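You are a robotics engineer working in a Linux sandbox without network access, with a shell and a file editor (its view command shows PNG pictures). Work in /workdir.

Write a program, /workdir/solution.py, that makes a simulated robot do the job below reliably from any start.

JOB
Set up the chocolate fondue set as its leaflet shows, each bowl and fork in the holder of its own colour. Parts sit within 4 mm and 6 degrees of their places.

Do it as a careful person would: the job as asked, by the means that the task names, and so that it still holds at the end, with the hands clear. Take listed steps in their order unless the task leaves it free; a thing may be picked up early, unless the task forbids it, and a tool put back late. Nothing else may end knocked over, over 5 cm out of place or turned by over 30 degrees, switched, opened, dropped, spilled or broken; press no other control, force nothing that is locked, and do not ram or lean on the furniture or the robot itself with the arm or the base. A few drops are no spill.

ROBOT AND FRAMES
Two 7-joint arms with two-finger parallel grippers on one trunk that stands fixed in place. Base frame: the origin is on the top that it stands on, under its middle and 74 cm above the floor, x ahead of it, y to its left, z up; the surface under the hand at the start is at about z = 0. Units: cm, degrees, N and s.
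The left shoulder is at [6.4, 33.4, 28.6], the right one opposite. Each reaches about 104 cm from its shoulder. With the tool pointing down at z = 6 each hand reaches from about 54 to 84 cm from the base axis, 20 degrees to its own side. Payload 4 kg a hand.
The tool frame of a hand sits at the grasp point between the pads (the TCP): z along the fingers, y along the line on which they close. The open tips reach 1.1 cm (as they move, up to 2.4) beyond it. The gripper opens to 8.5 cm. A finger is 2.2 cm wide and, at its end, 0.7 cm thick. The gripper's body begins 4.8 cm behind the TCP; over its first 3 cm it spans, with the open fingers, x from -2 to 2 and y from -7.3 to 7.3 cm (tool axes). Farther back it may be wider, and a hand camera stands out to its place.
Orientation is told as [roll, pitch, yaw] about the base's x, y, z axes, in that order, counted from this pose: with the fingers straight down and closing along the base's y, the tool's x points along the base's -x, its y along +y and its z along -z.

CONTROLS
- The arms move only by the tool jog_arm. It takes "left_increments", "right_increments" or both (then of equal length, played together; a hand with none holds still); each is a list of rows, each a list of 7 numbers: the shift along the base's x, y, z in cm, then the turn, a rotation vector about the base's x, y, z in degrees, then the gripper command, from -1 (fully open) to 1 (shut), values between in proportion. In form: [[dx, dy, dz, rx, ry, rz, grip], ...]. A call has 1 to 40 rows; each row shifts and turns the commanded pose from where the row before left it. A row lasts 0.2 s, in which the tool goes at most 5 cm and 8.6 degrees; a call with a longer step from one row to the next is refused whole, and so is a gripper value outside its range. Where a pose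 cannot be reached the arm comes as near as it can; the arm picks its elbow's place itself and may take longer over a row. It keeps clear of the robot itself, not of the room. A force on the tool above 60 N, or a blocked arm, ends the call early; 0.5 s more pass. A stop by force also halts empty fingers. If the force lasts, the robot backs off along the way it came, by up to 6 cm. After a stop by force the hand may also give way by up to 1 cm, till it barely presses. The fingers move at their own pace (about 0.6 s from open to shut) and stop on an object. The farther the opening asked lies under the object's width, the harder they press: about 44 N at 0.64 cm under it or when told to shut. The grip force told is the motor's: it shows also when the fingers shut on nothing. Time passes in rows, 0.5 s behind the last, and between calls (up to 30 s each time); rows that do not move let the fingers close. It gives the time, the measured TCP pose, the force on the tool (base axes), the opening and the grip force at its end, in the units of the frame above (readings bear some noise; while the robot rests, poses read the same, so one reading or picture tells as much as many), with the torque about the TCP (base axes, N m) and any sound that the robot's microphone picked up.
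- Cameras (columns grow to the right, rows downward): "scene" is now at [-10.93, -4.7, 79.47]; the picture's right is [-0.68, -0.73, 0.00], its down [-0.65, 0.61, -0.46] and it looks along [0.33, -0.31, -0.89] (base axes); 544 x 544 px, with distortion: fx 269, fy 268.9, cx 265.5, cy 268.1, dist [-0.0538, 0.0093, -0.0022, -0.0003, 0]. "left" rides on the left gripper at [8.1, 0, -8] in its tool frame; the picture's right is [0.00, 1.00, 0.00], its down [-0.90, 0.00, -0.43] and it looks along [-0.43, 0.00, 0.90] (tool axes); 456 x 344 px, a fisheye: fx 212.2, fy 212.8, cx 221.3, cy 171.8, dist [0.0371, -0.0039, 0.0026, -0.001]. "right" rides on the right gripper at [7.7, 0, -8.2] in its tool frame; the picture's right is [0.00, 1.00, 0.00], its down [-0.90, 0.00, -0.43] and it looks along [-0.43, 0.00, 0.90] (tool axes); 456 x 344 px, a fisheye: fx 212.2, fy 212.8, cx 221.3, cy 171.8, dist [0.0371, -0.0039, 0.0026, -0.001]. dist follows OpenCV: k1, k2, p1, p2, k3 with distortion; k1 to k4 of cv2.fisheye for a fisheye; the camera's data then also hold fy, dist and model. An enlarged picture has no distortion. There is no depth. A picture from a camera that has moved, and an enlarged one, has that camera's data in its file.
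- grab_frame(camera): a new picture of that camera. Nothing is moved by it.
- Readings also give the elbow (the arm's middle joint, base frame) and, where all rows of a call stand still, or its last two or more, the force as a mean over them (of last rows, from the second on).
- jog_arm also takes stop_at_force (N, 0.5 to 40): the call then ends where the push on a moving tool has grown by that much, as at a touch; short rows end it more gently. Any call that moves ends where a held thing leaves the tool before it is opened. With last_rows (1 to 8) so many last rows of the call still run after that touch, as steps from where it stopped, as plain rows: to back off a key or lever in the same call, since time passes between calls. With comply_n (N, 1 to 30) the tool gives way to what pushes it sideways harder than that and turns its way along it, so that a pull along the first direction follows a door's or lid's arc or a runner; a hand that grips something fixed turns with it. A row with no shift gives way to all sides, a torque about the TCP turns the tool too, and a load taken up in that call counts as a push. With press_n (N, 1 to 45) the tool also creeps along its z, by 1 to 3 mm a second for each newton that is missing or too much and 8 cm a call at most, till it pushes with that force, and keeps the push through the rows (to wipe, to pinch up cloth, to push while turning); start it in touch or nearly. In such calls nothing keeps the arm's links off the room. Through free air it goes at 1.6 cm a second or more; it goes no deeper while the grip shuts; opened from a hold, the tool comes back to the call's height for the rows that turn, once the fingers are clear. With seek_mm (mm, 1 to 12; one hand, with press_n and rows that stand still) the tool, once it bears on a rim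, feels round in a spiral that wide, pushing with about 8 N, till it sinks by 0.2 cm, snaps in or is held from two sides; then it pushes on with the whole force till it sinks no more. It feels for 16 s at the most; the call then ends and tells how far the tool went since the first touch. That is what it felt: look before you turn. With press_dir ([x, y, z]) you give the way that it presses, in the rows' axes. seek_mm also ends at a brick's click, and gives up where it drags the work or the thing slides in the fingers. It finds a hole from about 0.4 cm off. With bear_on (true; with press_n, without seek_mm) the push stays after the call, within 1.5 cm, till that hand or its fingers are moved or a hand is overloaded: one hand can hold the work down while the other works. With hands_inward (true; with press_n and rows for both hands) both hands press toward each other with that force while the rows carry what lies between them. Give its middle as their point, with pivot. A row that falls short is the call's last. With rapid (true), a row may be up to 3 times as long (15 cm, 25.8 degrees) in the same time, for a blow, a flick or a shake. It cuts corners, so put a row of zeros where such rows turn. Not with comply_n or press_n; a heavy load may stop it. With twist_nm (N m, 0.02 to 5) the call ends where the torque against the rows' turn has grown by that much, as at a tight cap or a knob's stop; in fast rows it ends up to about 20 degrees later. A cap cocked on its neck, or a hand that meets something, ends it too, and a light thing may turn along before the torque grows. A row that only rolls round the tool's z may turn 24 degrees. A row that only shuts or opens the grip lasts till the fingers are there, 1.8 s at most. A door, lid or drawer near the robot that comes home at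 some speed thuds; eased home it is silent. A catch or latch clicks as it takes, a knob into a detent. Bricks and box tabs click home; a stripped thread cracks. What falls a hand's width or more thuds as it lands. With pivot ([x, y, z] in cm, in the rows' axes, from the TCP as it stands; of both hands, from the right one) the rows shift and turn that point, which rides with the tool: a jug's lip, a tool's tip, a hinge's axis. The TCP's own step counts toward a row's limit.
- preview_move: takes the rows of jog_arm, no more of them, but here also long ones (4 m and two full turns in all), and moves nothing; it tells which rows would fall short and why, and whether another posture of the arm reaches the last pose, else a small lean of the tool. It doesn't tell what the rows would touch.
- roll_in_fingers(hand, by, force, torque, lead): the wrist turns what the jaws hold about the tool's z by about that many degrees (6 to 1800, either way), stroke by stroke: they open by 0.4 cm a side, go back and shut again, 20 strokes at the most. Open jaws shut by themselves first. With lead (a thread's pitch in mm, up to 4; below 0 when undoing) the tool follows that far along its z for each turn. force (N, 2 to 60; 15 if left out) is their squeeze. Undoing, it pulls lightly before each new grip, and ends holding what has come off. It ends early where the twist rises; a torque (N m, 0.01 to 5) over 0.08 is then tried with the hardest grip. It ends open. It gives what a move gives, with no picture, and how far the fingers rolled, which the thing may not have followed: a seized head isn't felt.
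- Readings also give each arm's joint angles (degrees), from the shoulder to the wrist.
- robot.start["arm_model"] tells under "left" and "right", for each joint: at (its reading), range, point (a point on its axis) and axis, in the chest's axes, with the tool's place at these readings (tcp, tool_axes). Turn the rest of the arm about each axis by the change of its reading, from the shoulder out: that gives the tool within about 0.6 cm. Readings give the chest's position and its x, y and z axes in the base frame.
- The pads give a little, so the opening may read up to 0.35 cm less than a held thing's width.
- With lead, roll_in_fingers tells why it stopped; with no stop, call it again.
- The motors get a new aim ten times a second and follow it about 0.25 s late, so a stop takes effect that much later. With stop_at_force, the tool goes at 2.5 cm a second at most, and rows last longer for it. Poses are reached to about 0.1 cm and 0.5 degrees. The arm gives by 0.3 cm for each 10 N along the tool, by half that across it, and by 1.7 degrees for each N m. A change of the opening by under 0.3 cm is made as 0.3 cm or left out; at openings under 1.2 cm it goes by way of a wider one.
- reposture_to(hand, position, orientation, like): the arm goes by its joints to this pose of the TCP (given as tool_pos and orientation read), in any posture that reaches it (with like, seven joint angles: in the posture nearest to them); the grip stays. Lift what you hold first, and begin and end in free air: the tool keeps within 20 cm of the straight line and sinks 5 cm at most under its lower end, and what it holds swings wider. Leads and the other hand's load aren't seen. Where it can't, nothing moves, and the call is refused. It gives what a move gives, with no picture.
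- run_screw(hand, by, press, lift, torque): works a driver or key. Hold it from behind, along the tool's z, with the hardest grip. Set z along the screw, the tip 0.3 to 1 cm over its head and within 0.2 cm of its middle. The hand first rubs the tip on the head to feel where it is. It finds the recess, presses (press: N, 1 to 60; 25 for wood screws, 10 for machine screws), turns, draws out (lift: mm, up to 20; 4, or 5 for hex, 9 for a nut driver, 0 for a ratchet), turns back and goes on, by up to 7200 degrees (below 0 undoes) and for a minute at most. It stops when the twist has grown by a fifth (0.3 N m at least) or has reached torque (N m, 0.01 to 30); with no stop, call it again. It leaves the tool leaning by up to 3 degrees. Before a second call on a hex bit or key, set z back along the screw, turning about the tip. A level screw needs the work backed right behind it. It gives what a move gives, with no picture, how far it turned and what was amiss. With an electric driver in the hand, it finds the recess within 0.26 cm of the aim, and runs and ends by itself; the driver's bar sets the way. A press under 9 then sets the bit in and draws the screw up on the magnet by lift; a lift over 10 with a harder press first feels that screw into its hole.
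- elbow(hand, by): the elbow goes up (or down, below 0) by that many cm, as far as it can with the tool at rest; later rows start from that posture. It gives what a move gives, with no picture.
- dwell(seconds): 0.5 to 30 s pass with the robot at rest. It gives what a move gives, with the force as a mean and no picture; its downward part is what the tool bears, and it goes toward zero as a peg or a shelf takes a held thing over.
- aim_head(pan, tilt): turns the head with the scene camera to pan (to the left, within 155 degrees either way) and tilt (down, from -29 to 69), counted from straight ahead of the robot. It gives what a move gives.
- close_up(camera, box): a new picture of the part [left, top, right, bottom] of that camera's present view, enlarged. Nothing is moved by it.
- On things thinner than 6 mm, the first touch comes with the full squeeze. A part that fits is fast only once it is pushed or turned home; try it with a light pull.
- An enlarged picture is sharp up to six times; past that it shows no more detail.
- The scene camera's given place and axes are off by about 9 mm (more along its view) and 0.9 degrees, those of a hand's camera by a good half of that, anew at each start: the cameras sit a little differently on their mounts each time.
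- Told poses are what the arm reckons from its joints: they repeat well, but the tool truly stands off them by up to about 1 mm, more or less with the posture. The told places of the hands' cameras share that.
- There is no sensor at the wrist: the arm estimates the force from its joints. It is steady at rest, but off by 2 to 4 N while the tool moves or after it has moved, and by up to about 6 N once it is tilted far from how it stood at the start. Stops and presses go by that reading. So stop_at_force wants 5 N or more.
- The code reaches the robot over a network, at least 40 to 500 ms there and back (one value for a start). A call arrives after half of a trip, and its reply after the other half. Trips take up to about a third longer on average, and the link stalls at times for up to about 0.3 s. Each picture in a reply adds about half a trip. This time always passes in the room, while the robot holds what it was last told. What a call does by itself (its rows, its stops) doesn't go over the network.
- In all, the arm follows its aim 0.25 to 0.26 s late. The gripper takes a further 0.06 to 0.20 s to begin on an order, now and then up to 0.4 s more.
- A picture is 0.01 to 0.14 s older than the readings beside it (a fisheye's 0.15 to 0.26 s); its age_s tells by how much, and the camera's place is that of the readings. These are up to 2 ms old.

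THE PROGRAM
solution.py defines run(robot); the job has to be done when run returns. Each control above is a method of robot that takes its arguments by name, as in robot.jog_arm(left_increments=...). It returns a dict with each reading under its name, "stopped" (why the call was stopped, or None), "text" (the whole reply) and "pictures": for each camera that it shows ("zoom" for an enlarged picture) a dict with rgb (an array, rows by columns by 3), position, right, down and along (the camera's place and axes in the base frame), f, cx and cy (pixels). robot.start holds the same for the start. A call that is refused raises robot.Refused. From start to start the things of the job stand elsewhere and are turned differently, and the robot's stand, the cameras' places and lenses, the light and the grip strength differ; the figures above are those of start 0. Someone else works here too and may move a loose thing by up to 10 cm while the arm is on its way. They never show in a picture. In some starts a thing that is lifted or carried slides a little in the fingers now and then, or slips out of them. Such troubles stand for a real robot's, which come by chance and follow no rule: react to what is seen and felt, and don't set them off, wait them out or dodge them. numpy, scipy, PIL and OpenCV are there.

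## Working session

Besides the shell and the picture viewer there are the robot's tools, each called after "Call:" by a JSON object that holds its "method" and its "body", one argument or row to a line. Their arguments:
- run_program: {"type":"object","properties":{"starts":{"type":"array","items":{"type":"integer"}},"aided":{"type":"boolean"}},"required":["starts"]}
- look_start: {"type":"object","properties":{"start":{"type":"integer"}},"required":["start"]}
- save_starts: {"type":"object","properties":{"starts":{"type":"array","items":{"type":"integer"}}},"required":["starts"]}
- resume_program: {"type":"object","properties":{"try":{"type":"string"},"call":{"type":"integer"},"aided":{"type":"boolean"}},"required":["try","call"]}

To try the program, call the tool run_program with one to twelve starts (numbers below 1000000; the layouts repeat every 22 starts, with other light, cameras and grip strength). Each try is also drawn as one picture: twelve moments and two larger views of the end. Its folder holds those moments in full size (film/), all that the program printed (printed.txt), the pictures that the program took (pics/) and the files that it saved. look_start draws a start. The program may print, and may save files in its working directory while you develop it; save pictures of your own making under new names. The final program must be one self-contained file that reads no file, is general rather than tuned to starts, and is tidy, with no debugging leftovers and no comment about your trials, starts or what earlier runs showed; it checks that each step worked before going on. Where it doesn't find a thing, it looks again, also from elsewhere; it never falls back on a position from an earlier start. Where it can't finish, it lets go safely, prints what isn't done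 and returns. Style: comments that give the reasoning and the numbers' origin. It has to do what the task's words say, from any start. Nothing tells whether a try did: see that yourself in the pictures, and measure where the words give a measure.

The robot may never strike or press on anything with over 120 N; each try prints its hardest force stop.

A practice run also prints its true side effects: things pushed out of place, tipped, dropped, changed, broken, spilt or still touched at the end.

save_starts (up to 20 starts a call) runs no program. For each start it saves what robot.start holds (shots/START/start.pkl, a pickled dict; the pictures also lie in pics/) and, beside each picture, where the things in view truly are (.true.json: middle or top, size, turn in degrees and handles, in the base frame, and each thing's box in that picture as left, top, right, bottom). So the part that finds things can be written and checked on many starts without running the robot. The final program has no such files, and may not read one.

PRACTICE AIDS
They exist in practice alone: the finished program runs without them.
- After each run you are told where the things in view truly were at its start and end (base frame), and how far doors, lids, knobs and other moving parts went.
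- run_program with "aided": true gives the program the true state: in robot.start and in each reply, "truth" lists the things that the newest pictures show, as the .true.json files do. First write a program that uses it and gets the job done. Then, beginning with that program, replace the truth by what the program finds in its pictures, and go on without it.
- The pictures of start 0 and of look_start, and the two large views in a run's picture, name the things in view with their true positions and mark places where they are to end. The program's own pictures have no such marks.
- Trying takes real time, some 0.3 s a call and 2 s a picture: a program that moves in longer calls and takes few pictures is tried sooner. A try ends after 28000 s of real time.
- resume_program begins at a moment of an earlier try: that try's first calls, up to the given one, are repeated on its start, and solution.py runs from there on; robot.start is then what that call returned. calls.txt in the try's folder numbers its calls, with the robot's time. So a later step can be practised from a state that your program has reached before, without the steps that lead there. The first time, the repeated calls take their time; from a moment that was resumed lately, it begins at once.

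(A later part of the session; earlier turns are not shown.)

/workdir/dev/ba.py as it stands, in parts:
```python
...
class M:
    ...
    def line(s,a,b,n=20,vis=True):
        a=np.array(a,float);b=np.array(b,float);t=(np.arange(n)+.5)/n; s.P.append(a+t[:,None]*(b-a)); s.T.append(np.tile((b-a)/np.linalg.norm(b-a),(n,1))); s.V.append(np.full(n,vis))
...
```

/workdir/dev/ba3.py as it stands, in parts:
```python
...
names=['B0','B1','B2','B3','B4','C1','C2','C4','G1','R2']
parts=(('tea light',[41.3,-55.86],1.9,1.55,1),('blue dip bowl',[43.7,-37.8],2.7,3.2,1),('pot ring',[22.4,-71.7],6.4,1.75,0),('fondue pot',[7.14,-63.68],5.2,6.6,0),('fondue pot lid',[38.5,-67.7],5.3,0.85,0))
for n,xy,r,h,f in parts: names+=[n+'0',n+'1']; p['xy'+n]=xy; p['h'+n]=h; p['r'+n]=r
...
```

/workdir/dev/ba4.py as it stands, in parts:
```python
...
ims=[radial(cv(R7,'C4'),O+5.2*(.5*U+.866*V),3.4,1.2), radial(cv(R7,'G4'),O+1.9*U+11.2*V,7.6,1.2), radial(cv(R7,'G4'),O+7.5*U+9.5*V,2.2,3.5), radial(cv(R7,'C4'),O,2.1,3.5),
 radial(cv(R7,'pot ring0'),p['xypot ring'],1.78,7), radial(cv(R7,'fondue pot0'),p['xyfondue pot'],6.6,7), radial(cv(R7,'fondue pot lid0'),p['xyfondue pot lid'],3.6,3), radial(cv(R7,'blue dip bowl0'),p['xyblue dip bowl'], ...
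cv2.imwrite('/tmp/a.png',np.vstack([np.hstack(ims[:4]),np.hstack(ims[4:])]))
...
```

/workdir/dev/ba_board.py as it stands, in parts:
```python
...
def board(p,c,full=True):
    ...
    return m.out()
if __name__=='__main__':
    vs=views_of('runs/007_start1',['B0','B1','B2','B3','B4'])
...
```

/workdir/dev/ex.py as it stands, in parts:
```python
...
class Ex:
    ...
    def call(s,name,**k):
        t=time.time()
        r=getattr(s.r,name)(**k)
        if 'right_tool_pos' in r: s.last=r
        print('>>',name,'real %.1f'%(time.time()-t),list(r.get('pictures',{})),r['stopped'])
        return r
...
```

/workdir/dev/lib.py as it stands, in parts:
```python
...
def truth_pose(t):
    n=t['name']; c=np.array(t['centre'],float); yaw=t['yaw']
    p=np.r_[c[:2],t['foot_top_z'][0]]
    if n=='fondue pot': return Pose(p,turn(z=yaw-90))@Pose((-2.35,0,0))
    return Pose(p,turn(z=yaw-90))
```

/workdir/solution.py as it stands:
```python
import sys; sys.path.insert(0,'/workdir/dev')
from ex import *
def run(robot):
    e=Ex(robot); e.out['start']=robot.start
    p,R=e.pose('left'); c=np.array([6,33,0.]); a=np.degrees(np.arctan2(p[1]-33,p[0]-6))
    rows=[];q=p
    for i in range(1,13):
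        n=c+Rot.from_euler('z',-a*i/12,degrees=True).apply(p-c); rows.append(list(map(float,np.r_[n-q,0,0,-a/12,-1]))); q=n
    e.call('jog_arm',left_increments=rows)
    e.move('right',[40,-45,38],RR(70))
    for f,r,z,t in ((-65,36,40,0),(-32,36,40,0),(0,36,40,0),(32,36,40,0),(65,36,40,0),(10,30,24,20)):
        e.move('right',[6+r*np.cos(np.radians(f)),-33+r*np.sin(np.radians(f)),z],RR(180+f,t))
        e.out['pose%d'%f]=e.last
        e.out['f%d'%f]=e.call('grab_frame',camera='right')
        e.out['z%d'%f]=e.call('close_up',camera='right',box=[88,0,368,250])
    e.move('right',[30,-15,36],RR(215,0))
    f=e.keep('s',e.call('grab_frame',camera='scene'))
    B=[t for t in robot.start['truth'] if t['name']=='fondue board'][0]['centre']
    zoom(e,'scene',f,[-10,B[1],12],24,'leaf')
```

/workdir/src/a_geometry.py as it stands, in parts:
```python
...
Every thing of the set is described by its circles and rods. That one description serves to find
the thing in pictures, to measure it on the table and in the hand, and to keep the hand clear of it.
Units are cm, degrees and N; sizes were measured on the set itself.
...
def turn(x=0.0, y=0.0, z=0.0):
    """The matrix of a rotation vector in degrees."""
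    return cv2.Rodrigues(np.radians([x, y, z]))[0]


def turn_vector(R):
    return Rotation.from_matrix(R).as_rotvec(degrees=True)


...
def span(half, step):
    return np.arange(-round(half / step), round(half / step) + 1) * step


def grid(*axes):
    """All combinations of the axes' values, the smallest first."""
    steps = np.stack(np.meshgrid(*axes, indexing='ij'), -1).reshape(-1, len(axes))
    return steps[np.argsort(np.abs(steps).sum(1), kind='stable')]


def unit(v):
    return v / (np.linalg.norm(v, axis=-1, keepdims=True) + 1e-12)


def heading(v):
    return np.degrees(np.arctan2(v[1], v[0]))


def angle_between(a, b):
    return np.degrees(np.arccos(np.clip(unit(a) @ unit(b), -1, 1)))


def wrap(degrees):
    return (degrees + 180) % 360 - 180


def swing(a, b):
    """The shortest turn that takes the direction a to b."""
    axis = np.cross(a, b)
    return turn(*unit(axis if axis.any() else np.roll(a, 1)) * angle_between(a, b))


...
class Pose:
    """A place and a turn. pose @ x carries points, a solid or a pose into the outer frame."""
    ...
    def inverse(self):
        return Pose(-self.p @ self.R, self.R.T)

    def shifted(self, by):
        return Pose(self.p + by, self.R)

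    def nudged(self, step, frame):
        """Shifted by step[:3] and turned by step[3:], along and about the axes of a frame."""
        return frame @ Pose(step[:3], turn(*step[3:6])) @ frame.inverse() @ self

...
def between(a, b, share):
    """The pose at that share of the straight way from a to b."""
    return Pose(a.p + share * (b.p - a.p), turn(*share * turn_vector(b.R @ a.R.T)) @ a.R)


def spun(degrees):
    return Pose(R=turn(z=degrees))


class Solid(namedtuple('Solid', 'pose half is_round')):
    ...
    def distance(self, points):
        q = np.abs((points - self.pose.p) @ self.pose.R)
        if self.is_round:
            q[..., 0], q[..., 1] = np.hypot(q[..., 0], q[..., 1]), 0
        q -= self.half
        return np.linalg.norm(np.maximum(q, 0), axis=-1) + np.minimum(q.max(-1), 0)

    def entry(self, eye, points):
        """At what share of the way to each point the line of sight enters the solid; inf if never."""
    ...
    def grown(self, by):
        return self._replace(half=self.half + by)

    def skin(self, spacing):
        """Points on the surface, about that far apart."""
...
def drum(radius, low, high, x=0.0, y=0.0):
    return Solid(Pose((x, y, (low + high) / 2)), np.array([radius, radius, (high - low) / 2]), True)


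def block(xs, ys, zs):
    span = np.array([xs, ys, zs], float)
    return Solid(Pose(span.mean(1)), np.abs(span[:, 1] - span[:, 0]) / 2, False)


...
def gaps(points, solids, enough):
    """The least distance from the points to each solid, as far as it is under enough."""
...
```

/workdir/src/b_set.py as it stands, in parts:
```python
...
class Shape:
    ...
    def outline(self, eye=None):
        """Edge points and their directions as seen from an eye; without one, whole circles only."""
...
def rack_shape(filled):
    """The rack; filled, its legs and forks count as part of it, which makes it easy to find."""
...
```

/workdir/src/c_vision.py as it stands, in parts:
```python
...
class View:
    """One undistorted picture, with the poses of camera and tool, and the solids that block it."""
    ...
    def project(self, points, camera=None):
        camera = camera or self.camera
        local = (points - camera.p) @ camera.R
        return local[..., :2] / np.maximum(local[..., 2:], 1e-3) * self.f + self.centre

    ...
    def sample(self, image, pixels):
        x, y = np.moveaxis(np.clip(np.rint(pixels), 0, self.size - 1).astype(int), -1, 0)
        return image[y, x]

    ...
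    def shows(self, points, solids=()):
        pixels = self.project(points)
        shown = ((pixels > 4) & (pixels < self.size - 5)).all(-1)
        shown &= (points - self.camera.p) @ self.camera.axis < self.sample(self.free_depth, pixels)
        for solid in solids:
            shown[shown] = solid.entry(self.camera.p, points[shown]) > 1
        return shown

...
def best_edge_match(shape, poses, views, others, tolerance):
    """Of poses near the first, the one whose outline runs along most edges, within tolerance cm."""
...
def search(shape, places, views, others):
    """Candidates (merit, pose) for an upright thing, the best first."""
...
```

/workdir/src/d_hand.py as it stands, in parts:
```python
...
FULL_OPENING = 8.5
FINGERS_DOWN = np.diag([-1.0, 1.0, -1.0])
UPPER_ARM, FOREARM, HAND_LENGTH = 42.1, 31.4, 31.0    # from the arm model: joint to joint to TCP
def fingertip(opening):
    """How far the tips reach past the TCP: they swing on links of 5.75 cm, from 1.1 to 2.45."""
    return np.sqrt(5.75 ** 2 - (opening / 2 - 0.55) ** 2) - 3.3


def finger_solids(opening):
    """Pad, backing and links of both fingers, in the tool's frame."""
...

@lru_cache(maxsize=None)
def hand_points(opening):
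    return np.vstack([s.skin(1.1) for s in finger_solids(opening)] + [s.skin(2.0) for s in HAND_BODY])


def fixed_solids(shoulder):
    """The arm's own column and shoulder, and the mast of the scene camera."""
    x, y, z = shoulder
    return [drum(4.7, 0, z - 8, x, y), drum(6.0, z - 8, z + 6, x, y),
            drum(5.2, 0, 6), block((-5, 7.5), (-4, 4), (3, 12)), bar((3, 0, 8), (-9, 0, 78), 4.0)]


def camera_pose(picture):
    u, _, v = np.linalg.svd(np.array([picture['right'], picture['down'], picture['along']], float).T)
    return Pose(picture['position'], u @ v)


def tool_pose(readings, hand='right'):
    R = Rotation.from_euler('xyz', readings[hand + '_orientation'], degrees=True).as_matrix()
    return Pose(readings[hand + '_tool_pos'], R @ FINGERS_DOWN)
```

View /tmp/a.png

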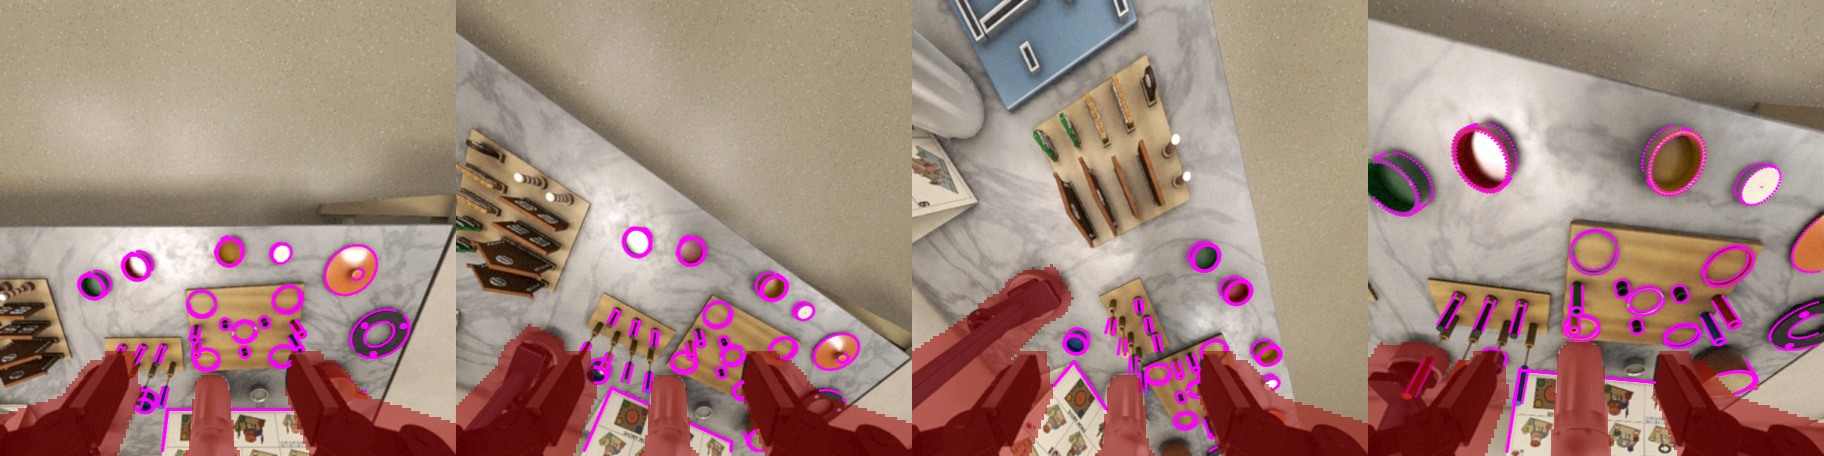

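```bash
cd /workdir/src; cat > e_arm.py <<'E'
class Setback(Exception):
    """A step did not work out; the part is looked for and the step is tried again."""


class Arm:
    """The right arm with its gripper and camera. It reaches the whole set alone."""

    def __init__(self, robot):
        start = robot.start
        self.robot, self.readings, self.lens = robot, start, start['pictures']['right']
        self.aim, self.opening = tool_pose(start), FULL_OPENING
        joints = np.array(start['arm_model']['right']['point'])
        self.shoulder = np.r_[joints[0, :2], joints[1, 2]] + start['chest position']
        self.fixed = fixed_solids(self.shoulder)
        self.told_mounts = [self.aim.inverse() @ camera_pose(self.lens)]
        self.seat, self.white = Pose(), None    # the camera's offset from its told place; the table's colour

    # ---- reach

    def posture(self, tool):
        """Elbow and wrist with the elbow up, and the wrist's distance, bend and roll."""
        wrist = tool.p - HAND_LENGTH * tool.axis
        out = wrist - self.shoulder
        far = np.linalg.norm(out)
        along = (UPPER_ARM ** 2 - FOREARM ** 2 + far ** 2) / (2 * far)
        rise = np.sqrt(max(UPPER_ARM ** 2 - along ** 2, 0))
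        elbow = self.shoulder + along * unit(out) + rise * unit(UP - out * out[2] / far ** 2)
        hinge = np.cross(tool.axis, wrist - elbow) @ tool.R
        roll = np.degrees(np.arctan2(-hinge[0], hinge[1]))
        return elbow, wrist, far, angle_between(wrist - elbow, tool.axis), roll

    def strain(self, tool):
        """0 for an easy pose, 1 or more at the limits.

        The elbow folds to a wrist distance of 24.3 cm and stretches to 73; the wrist bends by 117
        degrees, is singular when straight, and rolls by 175, of which the elbow's swivel takes 30.
        """
        _, wrist, far, bend, roll = self.posture(tool)
        return max((29 - far) / 3.5, (far - 65) / 6, (22 - bend) / 12, (bend - 100) / 10, (abs(roll) - 110) / 35,
                   (20 - np.linalg.norm((wrist - self.shoulder)[:2])) / 6, 0)

    def body(self, tool, opening, load=np.zeros((0, 3))):
        """Points on the hand, on its load and round the forearm."""
        elbow, wrist = self.posture(tool)[:2]
        forearm = Pose(wrist, swing(UP, elbow - wrist)) @ FOREARM_POINTS
        return np.vstack([tool @ hand_points(opening), tool @ load, forearm])

    def polar(self, tool):
        """A pose as (radius, azimuth, height, yaw) round the arm's column, and its lean.

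        The yaw counts from the camera being outside, where the last joint is in mid range.
        """
        out = tool.p - self.shoulder
        facing = heading(tool.R[:, 1]) - 90
        place = np.array([np.hypot(*out[:2]), heading(out), tool.p[2], wrap(facing - heading(out) - 180)])
        return place, turn(z=-facing) @ tool.R

    def from_polar(self, place, lean):
        radius, azimuth, height, yaw = place
        return Pose(turn(z=azimuth) @ (radius, 0, height) + self.shoulder * (1, 1, 0),
                    turn(z=azimuth + yaw + 180) @ lean)

    def arch(self, end, height, bulge):
        """A way that rises to a height, swings round the column that much farther out, and sinks."""
        (a, lean_a), (b, lean_b) = self.polar(self.aim), self.polar(end)
        roll = self.readings['right_joint angles'][6]
        a[3] = roll + wrap(a[3] - roll)
        top_a, top_b = (np.array([v[0] + bulge, v[1], max(height, v[2]), v[3]]) for v in (a, b))
        corners = [(a, lean_a), (top_a, lean_a), (top_b, lean_b), (b, lean_b)]
        path = [self.aim]
        for (u, lean_u), (v, lean_v) in zip(corners, corners[1:]):
            lean = turn_vector(lean_v @ lean_u.T)
            dr, da, dz, dyaw = v - u
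            length = np.linalg.norm([dr, np.radians(da) * max(u[0], v[0]), dz])
            count = int(np.ceil(max(length / 2.5, abs(da + dyaw) / 8, np.linalg.norm(lean) / 5) - 1e-6))
            path += [self.from_polar(u + s * (v - u), turn(*s * lean) @ lean_u)
                     for s in np.arange(1, count + 1) / max(count, 1)]
        return path

    def route(self, end, solids, opening, load):
        """The lowest and shortest arch to a pose that keeps 2 cm from everything."""
        def room(path):
            return gaps(np.vstack([self.body(tool, opening, load) for tool in path]), solids, 2.0)

        needed = room([self.aim, end]) - 0.3
        allowed = max(1, self.strain(self.aim), self.strain(end)) + 0.05
        floor = min(self.aim.p[2], end.p[2])
        for rise, bulge in grid(np.arange(0, 45 - floor, 3.0), np.arange(0, 25, 4.0)):
            path = self.arch(end, floor + rise, bulge)
            if all(self.strain(tool) <= allowed for tool in path) and (room(path) >= needed).all():
                return path
        raise Setback('there is no free way')

    # ---- moving

    def jog(self, rows, **options):
        """Run rows of shift and turn; False if they ended early."""
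        grip = 1 - 2 * self.opening / FULL_OPENING
        for first in range(0, len(rows), 40):
            self.readings = self.robot.jog_arm(
                right_increments=[[*map(float, row), grip] for row in rows[first:first + 40]], **options)
            if self.readings['stopped'] or 'out of reach' in self.readings['text']:
                self.aim = self.tool
                return False
        return True

    @property
    def tool(self):
        return tool_pose(self.readings)

    def follow(self, path, pace=3.5, **options):
        """Run along poses at up to pace cm a row, easing in and out; False if it ended early."""
        path = [self.aim, *path]
        efforts = [max(np.linalg.norm(b.p - a.p) / pace, np.linalg.norm(turn_vector(b.R @ a.R.T)) / (2 * pace))
                   for a, b in zip(path, path[1:])]
        marks = np.cumsum([0, *efforts]) + 1e-9 * np.arange(len(path))
        ease = max(1.0, pace)    # rows to full speed, which makes 25 cm/s2
        speeds = np.ones(1)
        while speeds.sum() < marks[-1]:
            steps = np.arange(1, len(speeds) + 2)
            speeds = np.minimum(1, np.minimum(steps, steps[::-1]) / ease)
        rows, last = [], self.aim
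        for at in np.interp(np.cumsum(speeds) / speeds.sum() * marks[-1], marks, np.arange(len(path))):
            i = min(int(at), len(path) - 2)
            pose = between(path[i], path[i + 1], at - i)
            rows.append(np.r_[pose.p - last.p, turn_vector(pose.R @ last.R.T)])
            last = pose
        self.aim = path[-1]
        return self.jog(rows, **options)

    def move(self, *path, pace=2.0):
        if not self.follow(path, pace):
            raise Setback('the arm stopped short')

    def feel(self, end, pace):
        """Go on a straight line till something is touched; False if it was.

        The force reading errs by up to 4 N in motion, so 7 N is the lightest sure touch.
        """
        return self.follow([end], pace, stop_at_force=7)

    def set_opening(self, opening):
        self.opening = float(np.clip(opening, 0, FULL_OPENING))
        self.jog([np.zeros(6)])

    @property
    def width(self):
        return self.readings['right_grip_width']

    # ---- looking

    @property
    def told_mount(self):
        """The camera's told place on the tool; single readings scatter by 0.1 degrees."""
        mean = Rotation.from_matrix([mount.R for mount in self.told_mounts]).mean()
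        return Pose(np.mean([mount.p for mount in self.told_mounts], 0), mean.as_matrix())

    def box_round(self, points):
        """The square of the fisheye picture that holds the points."""
        local = (self.aim @ self.told_mount @ self.seat).inverse() @ points
        angle = np.arctan2(np.hypot(local[:, 0], local[:, 1]), local[:, 2])
        bent = angle * np.polyval([*self.lens['dist'][::-1], 1], angle ** 2)
        pixels = unit(local[:, :2]) * bent[:, None] * self.lens['f'] + (self.lens['cx'], self.lens['cy'])
        size = np.array(self.lens['rgb'].shape[1::-1])
        low, high = np.clip(pixels.min(0), 0, size), np.clip(pixels.max(0), 0, size)
        half = np.clip((high - low).max() / 2, 40, 140)    # sharp to six times, undistorted to 90 degrees
        middle = np.clip((low + high) / 2, half, size - half)
        return [int(v) for v in (*middle - half, *middle + half)]

    def look(self, *regions):
        """A view of each set of points; None stands for the wide view past the fingers."""
        # The arm creeps on after a move, and a picture is 0.25 s older than its told pose.
        self.readings = self.robot.dwell(seconds=0.8)
        views = []
        for points in regions:
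            box = [int(self.lens['cx']) - 140, 0, int(self.lens['cx']) + 140, 250]
            reply = self.robot.close_up(camera='right', box=box if points is None else self.box_round(points))
            picture = reply['pictures']['zoom']
            told = camera_pose(picture)
            self.told_mounts.append(self.tool.inverse() @ told)
            tool = told @ self.told_mount.inverse()
            screens = [tool @ solid.grown(0.2) for solid in finger_solids(self.width)] + self.fixed
            views.append(View(picture, told @ self.seat, tool, screens, self.white))
        return views


def park_left_arm(robot):
    """Swing the left arm about its own column till it points straight ahead, out of the way."""
    start = robot.start
    axis = np.array(start['arm_model']['left']['point'][0]) + start['chest position']
    out = (np.array(start['left_tool_pos']) - axis) * (1, 1, 0)
    count = int(abs(heading(out)) / 3.5) + 1    # 3.5 degrees keep a row under 5 cm at full reach
    step = -heading(out) / count
    places = [turn(z=i * step) @ out for i in range(count + 1)]
    robot.jog_arm(left_increments=[[*map(float, b - a), 0, 0, float(step), -1] for a, b in zip(places, places[1:])])


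E
cat >> d_hand.py <<'E'
def leaning(yaw, tilt):
    """The tool's turn: tilt leans the fingers about their closing line, the way the camera looks."""
    return turn(z=yaw) @ turn(y=-tilt) @ FINGERS_DOWN


def backed(tool, by):
    return tool.shifted(-by * tool.axis)


E
python3 - <<'E'
s=open('d_hand.py').read()
s=s.replace('''

@lru_cache(maxsize=None)''','''FOREARM_POINTS = drum(4.7, 0, FOREARM).skin(4.0)


@lru_cache(maxsize=None)''')
open('d_hand.py','w').write(s)
E
cat > f_job.py <<'E'
# ------------------------------------------------------------------------------------------ the job

# width: of what the fingers close on; offset: of that from the part's axis; low: the fingertips'
# height on the part, which keeps them over its holder's rim; tilt: the most that the hand may lean.
Grip = namedtuple('Grip', 'width offset low tilt')
SPARE = 2.0     # the fingers come in this much wider than the part
STAND_OFF = 6.0    # from this far back the camera sees the part clear of the fingers


class Thing:
    def __init__(self, name, shape):
        self.name, self.shape, self.pose = name, shape, None

    @property
    def solids(self):
        return [self.pose @ solid for solid in self.shape.solids] if self.pose else []

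    def bounds(self, margin=0.0):
        return np.vstack([solid.grown(margin).skin(10) for solid in self.solids])


class Part(Thing):
    """seat: its place on the board; depth: how far it sinks in there; on: the part that carries it."""

    def __init__(self, name, shape, grip, seat, depth, on=None, slot=None):
        super().__init__(name, shape)
        self.grip, self.seat, self.depth, self.on, self.slot = grip, Pose(seat), depth, on, slot
        self.rest = None    # its measured pose on the board, once it is in

    def grips(self):
        """(tilt, side, azimuth, tool pose in the part's frame) of every way to take it."""
        width, offset, low, most = self.grip
        for tilt, side, azimuth in grid(span(most, 10), (1, -1) if offset else (0,), np.arange(0, 360, 15)):
            R, sine = leaning(azimuth, tilt), np.sin(np.radians(tilt))
            # A leaning pad reaches lowest with one corner, so the part is set toward that corner.
            pad = np.array([np.clip(sine, -0.5, 0.5), side * offset, fingertip(width)])
            corner = np.array([1.1 * np.sign(tilt), 0, fingertip(width)])
            tool = Pose(np.r_[-(R @ pad)[:2], low - (R @ corner)[2]], R)
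            if self.shape is not POT or abs(heading(tool.p)) > 50:    # clear of the handle
                yield tilt, side, azimuth, tool


def leaflet_steps():
    """The parts in the leaflet's order."""
    cup = Part('burner cup', CUP, Grip(4.8, 0, 0.75, 40), (0, 0, BOARD_TOP), 0.5)
    light = Part('tea light', TEA_LIGHT, Grip(3.8, 0, 0.8, 30), (0, 0, BOARD_TOP + 1.5), 0.6, cup)
    legs = [Part(f'leg {i + 1}', LEG, Grip(1.2, 0, 5.0, 40), (*LEG_SOCKETS[i], BOARD_TOP), 1.8, slot=RACK_LEGS[i])
            for i in range(3)]
    ring = Part('pot ring', RING, Grip(2.9, 4.95, 0.35, 20), (0, 0, 7.9), 1.2)
    bowls = [Part(f'{colour} bowl', BOWLS[colour], Grip(5.4, 0, 1.0, 40), (*place, BOARD_TOP), 0.6)
             for colour, place in BOWL_HOLDERS.items()]
    pot = Part('pot', POT, Grip(0.4, 5.0, 4.0, 20), (0, 0, 9.1), 0.6, ring)
    lid = Part('lid', LID, Grip(2.2, 0, 2.2, 30), (0, 0, 15.2), 0.5, pot)
    forks = [Part(f'{colour} fork', FORKS[colour], Grip(1.2, 0, 12.7, 40), (*place, BOARD_TOP), 6.0,
                  slot=RACK_FORKS[colour]) for colour, place in FORK_TUBES.items()]
    return [cup, light, *legs, ring, *bowls, pot, lid, *forks]


class Job:
    def __init__(self, robot):
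        self.arm, self.parts = Arm(robot), leaflet_steps()
        self.board, self.leaflet = Thing('board', BOARD), Thing('leaflet', LEAFLET)
        self.rack = Thing('rack', rack_shape(filled=True))
        self.things = [self.board, self.leaflet, self.rack, *self.parts]
        self.beyond = []     # what may stand left of the set
        self.load, self.held = None, None    # the part in the hand, and its pose in the tool's frame

    def solids(self, *but):
        return [solid for thing in self.things if thing not in but for solid in thing.solids]

    def obstacles(self, *but):
        return self.solids(self.load, *but) + self.arm.fixed + self.beyond

    # ---- moving about

    def awkwardness(self, tools, opening, solids):
        """What speaks against the hand being at these poses: strain and tight gaps. inf rules out."""
        strain = max(self.arm.strain(tool) for tool in tools)
        if strain >= 1 or any(abs(self.arm.polar(tool)[0][3]) > 155 for tool in tools):
            return np.inf
        room = gaps(np.vstack([self.arm.body(tool, opening) for tool in tools]), solids, 2.0)
        return np.inf if room.min() < 0.1 else 3 * strain ** 2 + ((2.0 - room) ** 4).sum() / 4

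    def travel(self, end):
        load, opening = np.zeros((0, 3)), self.arm.opening
        if self.load:
            load = self.held @ np.vstack([solid.skin(1.0) for solid in self.load.shape.solids])
            opening = self.load.grip.width
        table = block((-50, 100), (-150, 100), (-5, 0))
        self.arm.move(*self.arm.route(end, self.obstacles() + [table], opening, load), pace=3.5)

    def view_from(self, target, distance, yaw):
        """Bring the camera that far from a point, as near as may be to a yaw (see Arm.polar)."""
        mount, solids, best = self.arm.told_mount, self.obstacles(), (np.inf, None)
        ahead = mount @ (distance * unit(np.array([0, -0.15, 1])))    # above the fingers in the picture
        azimuth = heading(target - self.arm.shoulder)
        for change, tilt in grid(span(180, 15), span(30, 10)):
            R = leaning(azimuth + 180 + yaw + change, tilt)
            tool = Pose(target - R @ ahead, R)
            cost = abs(change) / 60 + abs(tilt) / 40
            if cost < best[0] and all(s.entry((tool @ mount).p, target) > 1 for s in self.arm.fixed):
                best = min(best, (cost + self.awkwardness([tool], FULL_OPENING, solids), tool), key=lambda c: c[0])
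        if best[1] is None:
            raise Setback('there is no place to look from')
        self.travel(best[1])

    # ---- finding the set

    def sweep(self, azimuths, radius, height):
        """Wide views from an arc round the column, high above everything on the table."""
        views = []
        for azimuth in azimuths:
            self.travel(self.arm.from_polar((radius, azimuth, height, 0), FINGERS_DOWN))
            views += self.arm.look(None)
        return views

    def places(self, xs, ys, solids):
        """Free places on the table, 0.4 cm apart."""
        places = grid(np.arange(*xs, 0.4), np.arange(*ys, 0.4), [0])
        for solid in solids + self.arm.fixed:
            places = places[solid.distance(places + 0.4 * UP) > 1]
        return places

    def find(self, thing, views, xs=(-8, 50), ys=(-92, 14), least=0.33):
        """True things reach a merit of 0.45 to 0.85, look-alikes 0.25 at most."""
        others = self.solids(thing)
        found = search(thing.shape, self.places(xs, ys, others), views, others)
        if found and found[0][0] > least:
            thing.pose = found[0][1]
            return True
        return False

    def calibrate(self, views):
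        """Fit the camera's true seat to the board, seen with the hand turned different ways."""
        for yaw in (70, 0, -70):
            self.view_from(self.board.pose @ (BOARD_TOP * UP), 36, yaw)
            views += self.arm.look(self.board.bounds(1.5))
        told = views[0].camera
        self.board.pose, _ = fit(BOARD, self.board.pose, views, [], (2, 2, 0.01, 0.01, 0.01, 3),
                                 reaches=(14, 10, 7, 5, 3, 2), seat_spread=(0.7,) * 6)
        self.arm.seat = self.arm.seat @ told.inverse() @ views[0].camera

    def survey(self):
        views = self.sweep((-65, -32, 0, 32, 65), 36, 40)
        table = self.places((5, 45), (-75, 0), [])[::20]
        colours = np.vstack([view.sample(view.rgb, view.project(table))[view.shows(table)] for view in views])
        greyness = colours.min(1) / (colours.max(1) + 0.1)
        self.arm.white = np.median(colours[greyness > np.percentile(greyness, 67)], 0)
        for view in views:
            view.white = self.arm.white
        if not self.find(self.board, views, least=0.12):
            raise Setback('the board was not found')
        self.beyond = [block((-5, 50), (-95, 20), (0, 17))]    # till they are found, things may be anywhere
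        self.calibrate(views)
        poses = [Pose((-2, -40, 0)).shifted(step) for step in grid(span(6, 0.6), span(30, 0.6), [0])]
        pose, share = fit(LEAFLET, best_edge_match(LEAFLET, poses, views, [], 0.8), views, [], ON_TABLE)
        self.leaflet.pose = pose if share > 0.5 else None
        loose = [part for part in self.parts if not part.slot]
        # Large things first, as they hide small ones; a tea light can pass for the cup, but not the reverse.
        for thing in [self.rack, *loose[::-1]]:
            if not self.find(thing, views):
                raise Setback(f'the {thing.name} was not found')
        self.rack.shape = rack_shape(filled=False)
        for part in self.parts:
            if part.slot:
                part.pose = self.rack.pose @ part.slot
        # Other people's things begin left of the set; they are up to 14 cm high.
        edge = max(thing.bounds()[:, 1].max() for thing in self.things if thing.pose and thing is not self.leaflet)
        self.beyond = [block((8, 50), (edge + 2.5, 60), (0, 14))]

    # ---- measuring

    def measure(self, thing, views, spread=ON_TABLE, doubt=0.9):
        """Set a thing's pose right from views; returns the share of its outline that was seen there."""
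        others = self.solids(thing)
        poses = [thing.pose.shifted(step) for step in grid(span(doubt, 0.1), span(doubt, 0.1), [0])]
        pose = best_edge_match(thing.shape, poses, views, others, 0.1)
        pose, share = fit(thing.shape, pose, views, others, spread, reaches=(4, 2.5, 2))
        if share > 0.4:
            thing.pose = pose
        return share

    def measure_board(self, views):
        before = self.board.pose
        self.board.pose = Pose(before.p * (1, 1, 0), turn(z=heading(before.R[:, 0])))
        # The arm tells its place to 0.1 cm; a fit in all axes takes that error out near the hand.
        share = self.measure(self.board, views, (1, 1, 0.1, 0.1, 0.1, 2), doubt=0.5)
        for part in self.parts:
            if part.rest:
                part.pose = self.board.pose @ part.rest
        return share

    def measure_load(self, views):
        """Measure the part in the fingers, where it may have slid or swung about the closing line."""
        part, tool = self.load, views[0].tool
        pads = tool @ Pose((0, 0, fingertip(part.grip.width) - 1))
        others, pose = self.solids(part), tool @ self.held
        steps = grid(span(0.6, 0.15), [0], span(1.2, 0.15), [0], span(10, 2.0), [0])
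        pose = best_edge_match(part.shape, [pose.nudged(step, pads) for step in steps], views, others, 0.15)
        pose, share = fit(part.shape, pose, views, others, (0.3, 0.1, 0.3, 1, 3, 2), pads, (5, 3, 2))
        if share > 0.4:
            self.held = tool.inverse() @ pose
        part.pose = tool @ self.held
        return share

    # ---- taking a part

    def goal(self, part):
        """Where the part is to be: on its seat, centred on the part that carries it."""
        shift = (part.on.rest.p - part.on.seat.p) * (1, 1, 0) if part.on else 0
        return self.board.pose @ part.seat.shifted(shift)

    def best_placing(self, part, held, solids):
        """(cost, tool pose) of the easiest way to hold the part at its goal."""
        goal, options = self.goal(part), []
        for angle in np.arange(0, 360, part.shape.symmetry or 15):
            tool = goal @ spun(angle) @ held.inverse()
            poses = [tool, tool.shifted((part.depth + 2) * UP), backed(tool, STAND_OFF)]
            cost = self.awkwardness(poses, part.grip.width + 1, solids)
            options.append((cost + abs(self.arm.polar(tool)[0][3]) / 200, tool))
        return min(options, key=lambda option: option[0])

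    def choose_grip(self, part):
        """The grip that is easiest at both ends; the hand keeps its lean, so the part stays upright."""
        solids, placings, best = self.obstacles(part, part.on), {}, (np.inf, None)
        for tilt, side, azimuth, grip in part.grips():
            tool = part.pose @ grip
            cost = (tilt / 30) ** 2 + abs(self.arm.polar(tool)[0][3]) / 200
            if cost < best[0]:
                poses = [tool, backed(tool, STAND_OFF / 2), backed(tool, STAND_OFF), tool.shifted(self.lift(part))]
                cost += self.awkwardness(poses, part.grip.width + SPARE, solids)
            if cost < best[0]:
                kind = tilt, side, azimuth % (part.shape.symmetry or 15)
                if kind not in placings:
                    placings[kind] = self.best_placing(part, grip.inverse(), solids)[0]
                best = min(best, (cost + placings[kind], grip), key=lambda c: c[0])
        if best[1] is None:
            raise Setback('there is no room to take it')
        return best[1]

    @staticmethod
    def lift(part):
        """Straight up, far enough to leave a socket or tube."""
        return (part.depth + 2.0) * UP

    def take(self, part):
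        arm, grip = self.arm, self.choose_grip(part)
        arm.opening = part.grip.width + SPARE
        self.travel(backed(part.pose @ grip, STAND_OFF))
        views = arm.look(part.bounds(1.5))
        spread = (1, 1, 0.05, 1.5, 1.5, 5) if part.slot else ON_TABLE
        if self.measure(part, views, spread) <= 0.4:
            raise Setback('it is not where it was')
        tool = part.pose @ grip
        arm.move(backed(tool, 4))
        if not arm.feel(tool, 0.5):
            raise Setback('the fingers met something')
        arm.set_opening(0)
        if abs(arm.width - part.grip.width + 0.1) > 0.35:
            raise Setback('the fingers did not close on it')
        self.load, self.held = part, grip.inverse()
        arm.move(tool.shifted(self.lift(part)), pace=1.0)

    # ---- setting it in

    def aligned(self, part, tool):
        """The tool pose nearest to the given one that holds the part at its goal."""
        goal, now = self.goal(part), tool @ self.held
        angle = heading(goal.R.T @ swing(now.axis, goal.axis) @ now.R[:, 0])
        step = part.shape.symmetry
        return goal @ spun(step * round(angle / step) if step else angle) @ self.held.inverse()

    def sight(self, part):
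        """Measure the held part and the board from one place, so that the camera's errors cancel."""
        part.pose = self.arm.aim @ self.held
        views = self.arm.look(part.bounds(1.5), None)
        if self.measure_load(views[:1]) <= 0.4:
            raise Setback('it is not seen in the fingers')
        if self.measure_board(views) <= 0.4:
            raise Setback('the board is not where it was')
        return views[0].tool

    def errors(self, part):
        """How far the part is from its goal: sideways, up, in tilt and in turn."""
        off = self.goal(part).inverse() @ part.pose
        step = part.shape.symmetry
        twist = abs(wrap(heading(off.R[:, 0]) * 360 / step) * step / 360) if step else 0
        return np.hypot(*off.p[:2]), off.p[2], angle_between(off.axis, UP), twist

    def put(self, part):
        arm = self.arm
        cost, tool = self.best_placing(part, self.held, self.obstacles(part.on))
        if cost == np.inf:
            raise Setback('there is no room to set it in')
        self.travel(tool.shifted(self.lift(part)))
        for attempt in range(5):
            for _ in range(3):
                now = self.sight(part)
                tool = self.aligned(part, now)
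                miss = self.errors(part)
                arm.move(tool.shifted((part.depth + 0.8) * UP), pace=1.0)
                if miss[0] < 0.3 and miss[2] < 2:
                    break
            arm.feel(tool.shifted(-DEEPER * UP), 0.2)
            self.sight(part)
            if self.errors(part)[1] < SEATED:
                break
            arm.move(arm.aim.shifted(self.lift(part) - self.errors(part)[1] * UP), pace=1.0)
        else:
            raise Setback('it does not go in')
        arm.set_opening(part.grip.width + 1.0)
        self.load = None
        arm.move(backed(arm.aim, STAND_OFF), pace=1.5)
        views = arm.look(part.bounds(1.5), None)
        self.measure_board(views)
        self.measure(part, views[:1], (0.3, 0.3, 0.2, 2, 2, 3), doubt=0.5)
        part.rest = self.board.pose.inverse() @ part.pose

    def run(self):
        self.survey()
        for part in self.parts:
            self.take(part)
            self.put(part)


DEEPER, SEATED = 1.0, 0.9


def run(robot):
    park_left_arm(robot)
    Job(robot).run()
E
cd /workdir; cat > dev/hook.py <<'E'


# ================= development instrumentation =================
import pickle as _pk, time as _tm, traceback as _tb, os as _os
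_L = open('log.txt', 'w')
def _log(*a):
    print(*a, file=_L, flush=True)
np.set_printoptions(precision=2, suppress=True, linewidth=200)
class _Rec:
    def __init__(s, robot):
        s.r = robot; s.start = robot.start; s.Refused = robot.Refused; s.n = 0; s.truth = {}; s.t = 0
        s.f = open('rec.pkl', 'wb'); _pk.dump(('start', {}, robot.start), s.f); s.note(robot.start)
    def note(s, r):
        s.t = r.get('t', s.t)
        if r.get('pictures'): s.truth = r.get('truth', [])
    def __getattr__(s, name):
        def call(**k):
            r = getattr(s.r, name)(**k); s.n += 1; s.note(r)
            _pk.dump((name, k, r), s.f); s.f.flush()
            if name == 'jog_arm' and 'right_increments' in k:
                extra = [l for l in r['text'].split('\n') if not l.startswith(('t:', 'left_', 'right', 'chest', 'head'))]
                _log('    #%d jog %d rows t=%.0f' % (s.n, len(k['right_increments']), s.t), np.array(r['right_tool_pos']), 'F', r['right_wrist_force'], 'w', r['right_grip_width'], 'q', np.round(r['right_joint angles']).astype(int), r['stopped'] or '', *extra)
            return r
        return call
_NAMES = {'pot': 'fondue pot', 'lid': 'fondue pot lid', 'board': 'fondue board'}
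def _true(job, thing):
    n = thing.name; n = _NAMES.get(n, n).replace(' bowl', ' dip bowl').replace(' fork', ' fondue fork')
    if n.startswith('leg'): n = 'stand leg'
    c = [t for t in job.arm.robot.truth if t['name'] == n]
    if not c or not thing.pose: return ''
    h = c[0]['size'][2] / 2; mid = thing.pose @ np.array([2.35 if n == 'fondue pot' else 0, 0, h])
    t = min(c, key=lambda t: np.linalg.norm(mid - t['centre']))
    return 'vs truth %s tilt %s foot %.1f yaw %.0f' % (mid - t['centre'], t['tilt'], t['foot_top_z'][0], wrap(heading(thing.pose.R[:, 0]) - t['yaw'] + 90))
_K = [0]
def _draw(job, thing, views, tag):
    _os.makedirs('dbg', exist_ok=True)
    for v in views[-1:]:
        im = cv2.resize((255 * v.rgb[..., ::-1] ** 0.75).astype(np.uint8), (456, 456))
        if thing.pose:
            P, _ = v.outline(thing.shape, thing.pose, job.solids(thing))
            for u in v.project(thing.pose @ P): cv2.circle(im, tuple(int(x) for x in np.round(u * 16)), 11, (255, 0, 255), -1, cv2.LINE_AA, 4)
        cv2.imwrite('dbg/%03d_%s_%s.png' % (job.arm.robot.n, thing.name.replace(' ', ''), tag), im)
def _desc(p):
    return '%s tilt %.1f' % (p.p, angle_between(p.axis, UP)) if p else 'None'
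def _wrap(cls, name, after):
    if not hasattr(cls, name): return
    f = getattr(cls, name)
    def g(s, *a, **k):
        t = _tm.process_time()
        try: r = f(s, *a, **k)
        except Setback as e:
            if not getattr(e, 'told', 0): _log('  !! Setback in', name, ':', e); e.told = 1
            raise
        after(s, r, _tm.process_time() - t, *a, **k); return r
    setattr(cls, name, g)
def _m(s, r, t, thing, views, *a, **k):
    _log('  measure', thing.name, r if isinstance(r, bool) else '%.2f' % r, _desc(thing.pose), _true(s, thing)); _draw(s, thing, views, 'm')
def _ml(s, r, t, views, *a, **k):
    _log('  load', '%.2f' % r, 'held', s.held.p, turn_vector(s.held.R @ s._h0.R.T), 'slid', s.held.p - s._h0.p, _true(s, s.load), 'cpu %.1f' % t); _draw(s, s.load, views, 'h')
def _cg(s, r, t, part, *a, **k):
    s._h0 = r.inverse(); tool = part.pose @ r
    _log('== %s #%d' % (part.name, s.arm.robot.n), _desc(part.pose), 'grip: polar', s.arm.polar(tool)[0], 'tilt %.0f' % np.degrees(np.arcsin(-tool.R[2, 0])), 'posture', np.array(s.arm.posture(tool)[2:]), 'cpu %.1f' % t)
_wrap(Job, 'measure', _m); _wrap(Job, 'measure_load', _ml); _wrap(Job, 'choose_grip', _cg)
_wrap(Job, 'find', lambda s, r, t, thing, *a, **k: _log('  find', thing.name, r, _desc(thing.pose), _true(s, thing), 'cpu %.1f' % t))
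_wrap(Job, 'sight', lambda s, r, t, part, *a, **k: _log('  sight errors', np.array(s.errors(part))))
_wrap(Job, 'put', lambda s, r, t, part, *a, **k: _log('  PUT', part.name, np.array(s.errors(part)), 'rest', part.rest and part.rest.p))
_wrap(Job, 'take', lambda *a, **k: None); _wrap(Job, 'travel', lambda *a, **k: None)
_wrap(Job, 'calibrate', lambda s, r, t, *a: _log('  seat', s.arm.seat.p, turn_vector(s.arm.seat.R), 'board', s.board.pose.p, _true(s, s.board)))
_wrap(Arm, 'route', lambda s, r, t, *a: _log('    route top %.0f n %d cpu %.1f' % (max(p.p[2] for p in r), len(r), t), 'posture', np.array(s.posture(r[-1])[2:])))
_run = run
def run(robot):
    try: _run(_Rec(robot))
    except Exception:
        _log(_tb.format_exc()); print('CRASH', _tb.format_exc()[-300:])
E
cat > mk.sh <<'E'
#!/bin/sh
cd /workdir; cat src/[a-z]_*.py > solution.py
[ "$1" = final ] || cat dev/hook.py >> solution.py
python3 -m py_compile solution.py && wc -l solution.py
E
chmod +x mk.sh; ./mk.sh
cat > /tmp/plan.py <<'E'
"offline: plan the whole job from the true layouts"
import sys;sys.path.insert(0,'/workdir/dev')
from lib import *
import json
LEAF={0:(-3,-41),2:(-.5,-46),4:(-2,-27),5:(-2,-28),7:(-2,-48),11:(-1,-41),14:(-1.5,-47),15:(-3,-43),16:(-3,-42),17:(-1,-51)}
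class R: pass
def setup(s):
    r=R(); r.start=pickle.load(open(f'/workdir/shots/{s}/start.pkl','rb')); T={}
    for c in ('scene','right','left'):
        for t in json.load(open(f'/workdir/shots/{s}/pics/000_{c}.true.json'))['things']: T[(t['name'],tuple(t['centre']))]=t
    if s in LEAF:
        o=pickle.load(open(f'/workdir/runs/009_start{s}/out.pkl','rb'))
        for k in o:
            for t in o[k].get('truth',[]): T[(t['name'],tuple(t['centre']))]=t
    T=list(T.values()); j=Job(r)
    get=lambda n:[t for t in T if t['name']==n]
    j.board.pose=truth_pose(get('fondue board')[0])
    f=get('yellow fondue fork')[0]; j.rack.pose=Pose(np.r_[f['centre'][:2],0],turn(z=f['yaw']-90))@Pose((4.7,-2.3,0)); j.rack.shape=rack_shape(False)
    j.leaflet.pose=Pose((*LEAF.get(s,(-2,j.board.pose.p[1])),0))
    for p in j.parts:
        if p.slot: p.pose=j.rack.pose@p.slot
        else:
            n={'pot':'fondue pot','lid':'fondue pot lid'}.get(p.name,p.name).replace(' bowl',' dip bowl')
            p.pose=truth_pose(get(n)[0]) if get(n) else None
    edge=max(t.bounds()[:,1].max() for t in j.things if t.pose and t is not j.leaflet); j.beyond=[block((8,50),(edge+2.5,60),(0,14))]
    a=j.arm; a.aim=a.from_polar((36,0,35,0),FINGERS_DOWN); a.readings=dict(a.readings)
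    def move(*path,pace=0): a.aim=path[-1]; a.readings['right_joint angles']=[0]*6+[a.posture(a.aim)[4]]; j.top=max(p.p[2] for p in path)
    a.move=move; move(a.aim)
    return j
def tight(j,tools,op,sol):
    g=gaps(np.vstack([j.arm.body(t,op) for t in tools]),sol,2); return g.min()
if __name__=='__main__':
  for s in map(int,sys.argv[1:]):
    j=setup(s); a=j.arm; out=[]; t0=time.time()
    for p in j.parts:
        if not p.pose: out.append(p.name+' unknown'); p.rest=p.seat; continue
        try:
            g=j.choose_grip(p); tool=p.pose@g; sol=j.obstacles(p,p.on)
            hi=[x for x in sol if x.pose.p[2]+x.half[2]>2.3]
            a.opening=p.grip.width+SPARE; j.travel(backed(tool,STAND_OFF)); g1=tight(j,[tool,backed(tool,6)],a.opening,hi); s1=a.strain(tool)
            a.move(tool.shifted(j.lift(p))); j.load,j.held=p,g.inverse()
            c,t2=j.best_placing(p,j.held,j.obstacles(p.on)); j.travel(t2.shifted(j.lift(p))); g2=tight(j,[t2],p.grip.width+1,hi)
            tilt=np.degrees(np.arcsin(-tool.R[2,0]))
            if min(g1,g2)<0.7 or max(s1,a.strain(t2))>0.5 or abs(tilt)>25: out.append('%s t%.0f gap %.1f/%.1f str %.1f/%.1f'%(p.name,tilt,g1,g2,s1,a.strain(t2)))
            a.move(backed(t2,6))
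        except Setback as e: out.append('**%s %s %s'%(p.name,p.pose.p[:2],e))
        j.load=None; p.pose=j.goal(p); p.rest=j.board.pose.inverse()@p.pose
    print(s,'%.0fs'%(time.time()-t0),'; '.join(out),flush=True)
E
timeout 570 python3 /tmp/plan.py 0 2 5 16
```

```text
1203 solution.py
0 5s burner cup t30 gap 2.0/0.5 str 0.1/0.0; **blue bowl [  1.6 -14.4] there is no free way; **yellow bowl [ 42.2 -36.5] there is no room to take it
2 4s leg 1 t30 gap 1.5/2.0 str 0.0/0.0; red bowl t40 gap 2.0/2.0 str 0.0/0.0; **yellow bowl [ 31.6 -23.2] there is no room to take it; **blue fork [ 15.3 -32.9] there is no free way; green fork t27 gap 2.0/1.7 str 0.0/0.0
5 4s leg 2 t30 gap 1.3/2.0 str 0.0/0.0; blue bowl t40 gap 1.5/0.2 str 0.0/0.1; **yellow bowl [ 41.  -24.4] there is no room to take it; green bowl t40 gap 0.5/2.0 str 0.0/0.0
16 4s burner cup t40 gap 1.4/0.7 str 0.0/0.0; blue bowl t20 gap 2.0/0.4 str 0.0/0.5; **yellow bowl [ 44.8 -20.3] there is no room to take it
```

```bash
cd /workdir; cat > /tmp/plan2.py <<'E'
import sys;sys.path.insert(0,'/tmp')
from plan import *
for s in map(int,sys.argv[2:]):
    j=setup(s); a=j.arm
    for p in j.parts:
        if p.name==sys.argv[1]: break
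        p.pose=j.goal(p) ; p.rest=p.seat
    own=[(t.name,x) for t in j.things if t is not p for x in t.solids if x.pose.p[2]+x.half[2]>2.3]+[('fixed%d'%i,x) for i,x in enumerate(a.fixed)]
    p.grip=p.grip._replace(tilt=60); R=[]
    goal=j.goal(p)
    for tilt,side,az,g in p.grips():
      for da in (0,5,10):
        tool=goal@spun(da)@g; po=a.posture(tool)
        if po[2]<25 or abs(po[4])>165: continue
        gp=gaps(np.vstack([a.body(t,p.grip.width+1) for t in (tool,tool.shifted(2.6*UP))]),[x for _,x in own],2)
        R.append((gp.min(),tilt,az+da,own[gp.argmin()][0],np.array(po[2:]),a.strain(tool),gaps(a.body(backed(tool,6),p.grip.width+1),[x for _,x in own],2).min()))
    R.sort(key=lambda r:-r[0]); print(s,goal.p,a.polar(goal)[0][:2])
    for r in R[:4]: print('   gap %.1f tilt %d az %d %s %s strain %.1f back %.1f'%r)
E
python3 /tmp/plan2.py "yellow bowl" 0 2 5 16 14 17
```

```text
0 [ 15.81 -31.51   1.6 ] [9.94 8.71]
   gap -0.1 tilt 30 az 220 blue fork [25.13 31.57  0.69] strain 1.1 back 0.3
   gap -0.2 tilt 30 az 165 pot ring [25.82 32.78 -0.71] strain 0.9 back -0.3
   gap -0.2 tilt 30 az 215 pot ring [25.42 32.08  0.77] strain 1.0 back 0.8
   gap -0.2 tilt 40 az 195 pot ring [30.7  44.68  0.35] strain 0.0 back 0.2
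2 [ 21.1 -42.    1.6] [ 17.58 -30.75]
   gap 0.5 tilt 60 az 35 pot ring [27.86 46.38 15.05] strain 0.3 back -1.1
   gap 0.5 tilt -60 az 215 pot ring [  27.86   46.38 -164.95] strain 1.6 back -1.1
   gap 0.1 tilt -60 az 210 leaflet [  26.43   44.07 -160.87] strain 1.5 back -1.4
   gap 0.1 tilt 60 az 30 leaflet [26.43 44.07 19.13] strain 0.7 back -1.4
5 [ 17.5 -22.    1.6] [15.91 43.75]
   gap 0.1 tilt 20 az 235 pot ring [27.3  30.05  2.33] strain 0.5 back 1.3
   gap 0.1 tilt 20 az 240 board [27.17 29.81  3.32] strain 0.5 back 1.1
   gap 0.0 tilt 20 az 230 pot ring [27.39 30.2   1.3 ] strain 0.5 back 1.5
   gap 0.0 tilt 30 az 225 board [32.14 42.68  0.2 ] strain 0.0 back 0.9
16 [ 17.97 -30.47   1.6 ] [12.25 11.96]
   gap 0.0 tilt 30 az 225 board [27.44 35.36  2.26] strain 0.4 back 0.9
   gap 0.0 tilt 30 az 230 board [27.08 34.74  2.36] strain 0.5 back 0.6
   gap -0.0 tilt 30 az 220 pot ring [27.75 35.88  2.06] strain 0.4 back 1.2
   gap -0.2 tilt 40 az 275 board [25.61 35.97 -3.74] strain 1.0 back -0.4
14 [ 16.  -36.8   1.6] [ 10.7  -20.74]
   gap -0.2 tilt 30 az 165 pot ring [26.94 34.72  0.33] strain 0.6 back -0.3
   gap -0.2 tilt 40 az 90 pot ring [26.6  37.56  1.63] strain 0.7 back -0.3
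   gap -0.2 tilt 40 az 80 pot ring [25.15 35.05  4.02] strain 1.1 back -0.3
   gap -0.2 tilt 40 az 85 pot ring [25.89 36.34  2.7 ] strain 0.9 back -0.3
17 [ 17.5 -42.    1.6] [ 14.6  -38.02]
   gap 0.4 tilt 50 az 35 pot ring [25.29 38.82 12.64] strain 1.1 back 1.8
   gap 0.0 tilt 20 az 170 pot ring [25.41 27.07  4.41] strain 1.0 back 0.5
   gap 0.0 tilt 60 az 40 pot ring [30.3  49.46  7.96] strain 0.0 back -1.4
   gap 0.0 tilt 60 az 45 pot ring [31.45 51.5   5.99] strain 0.0 back -0.3
```

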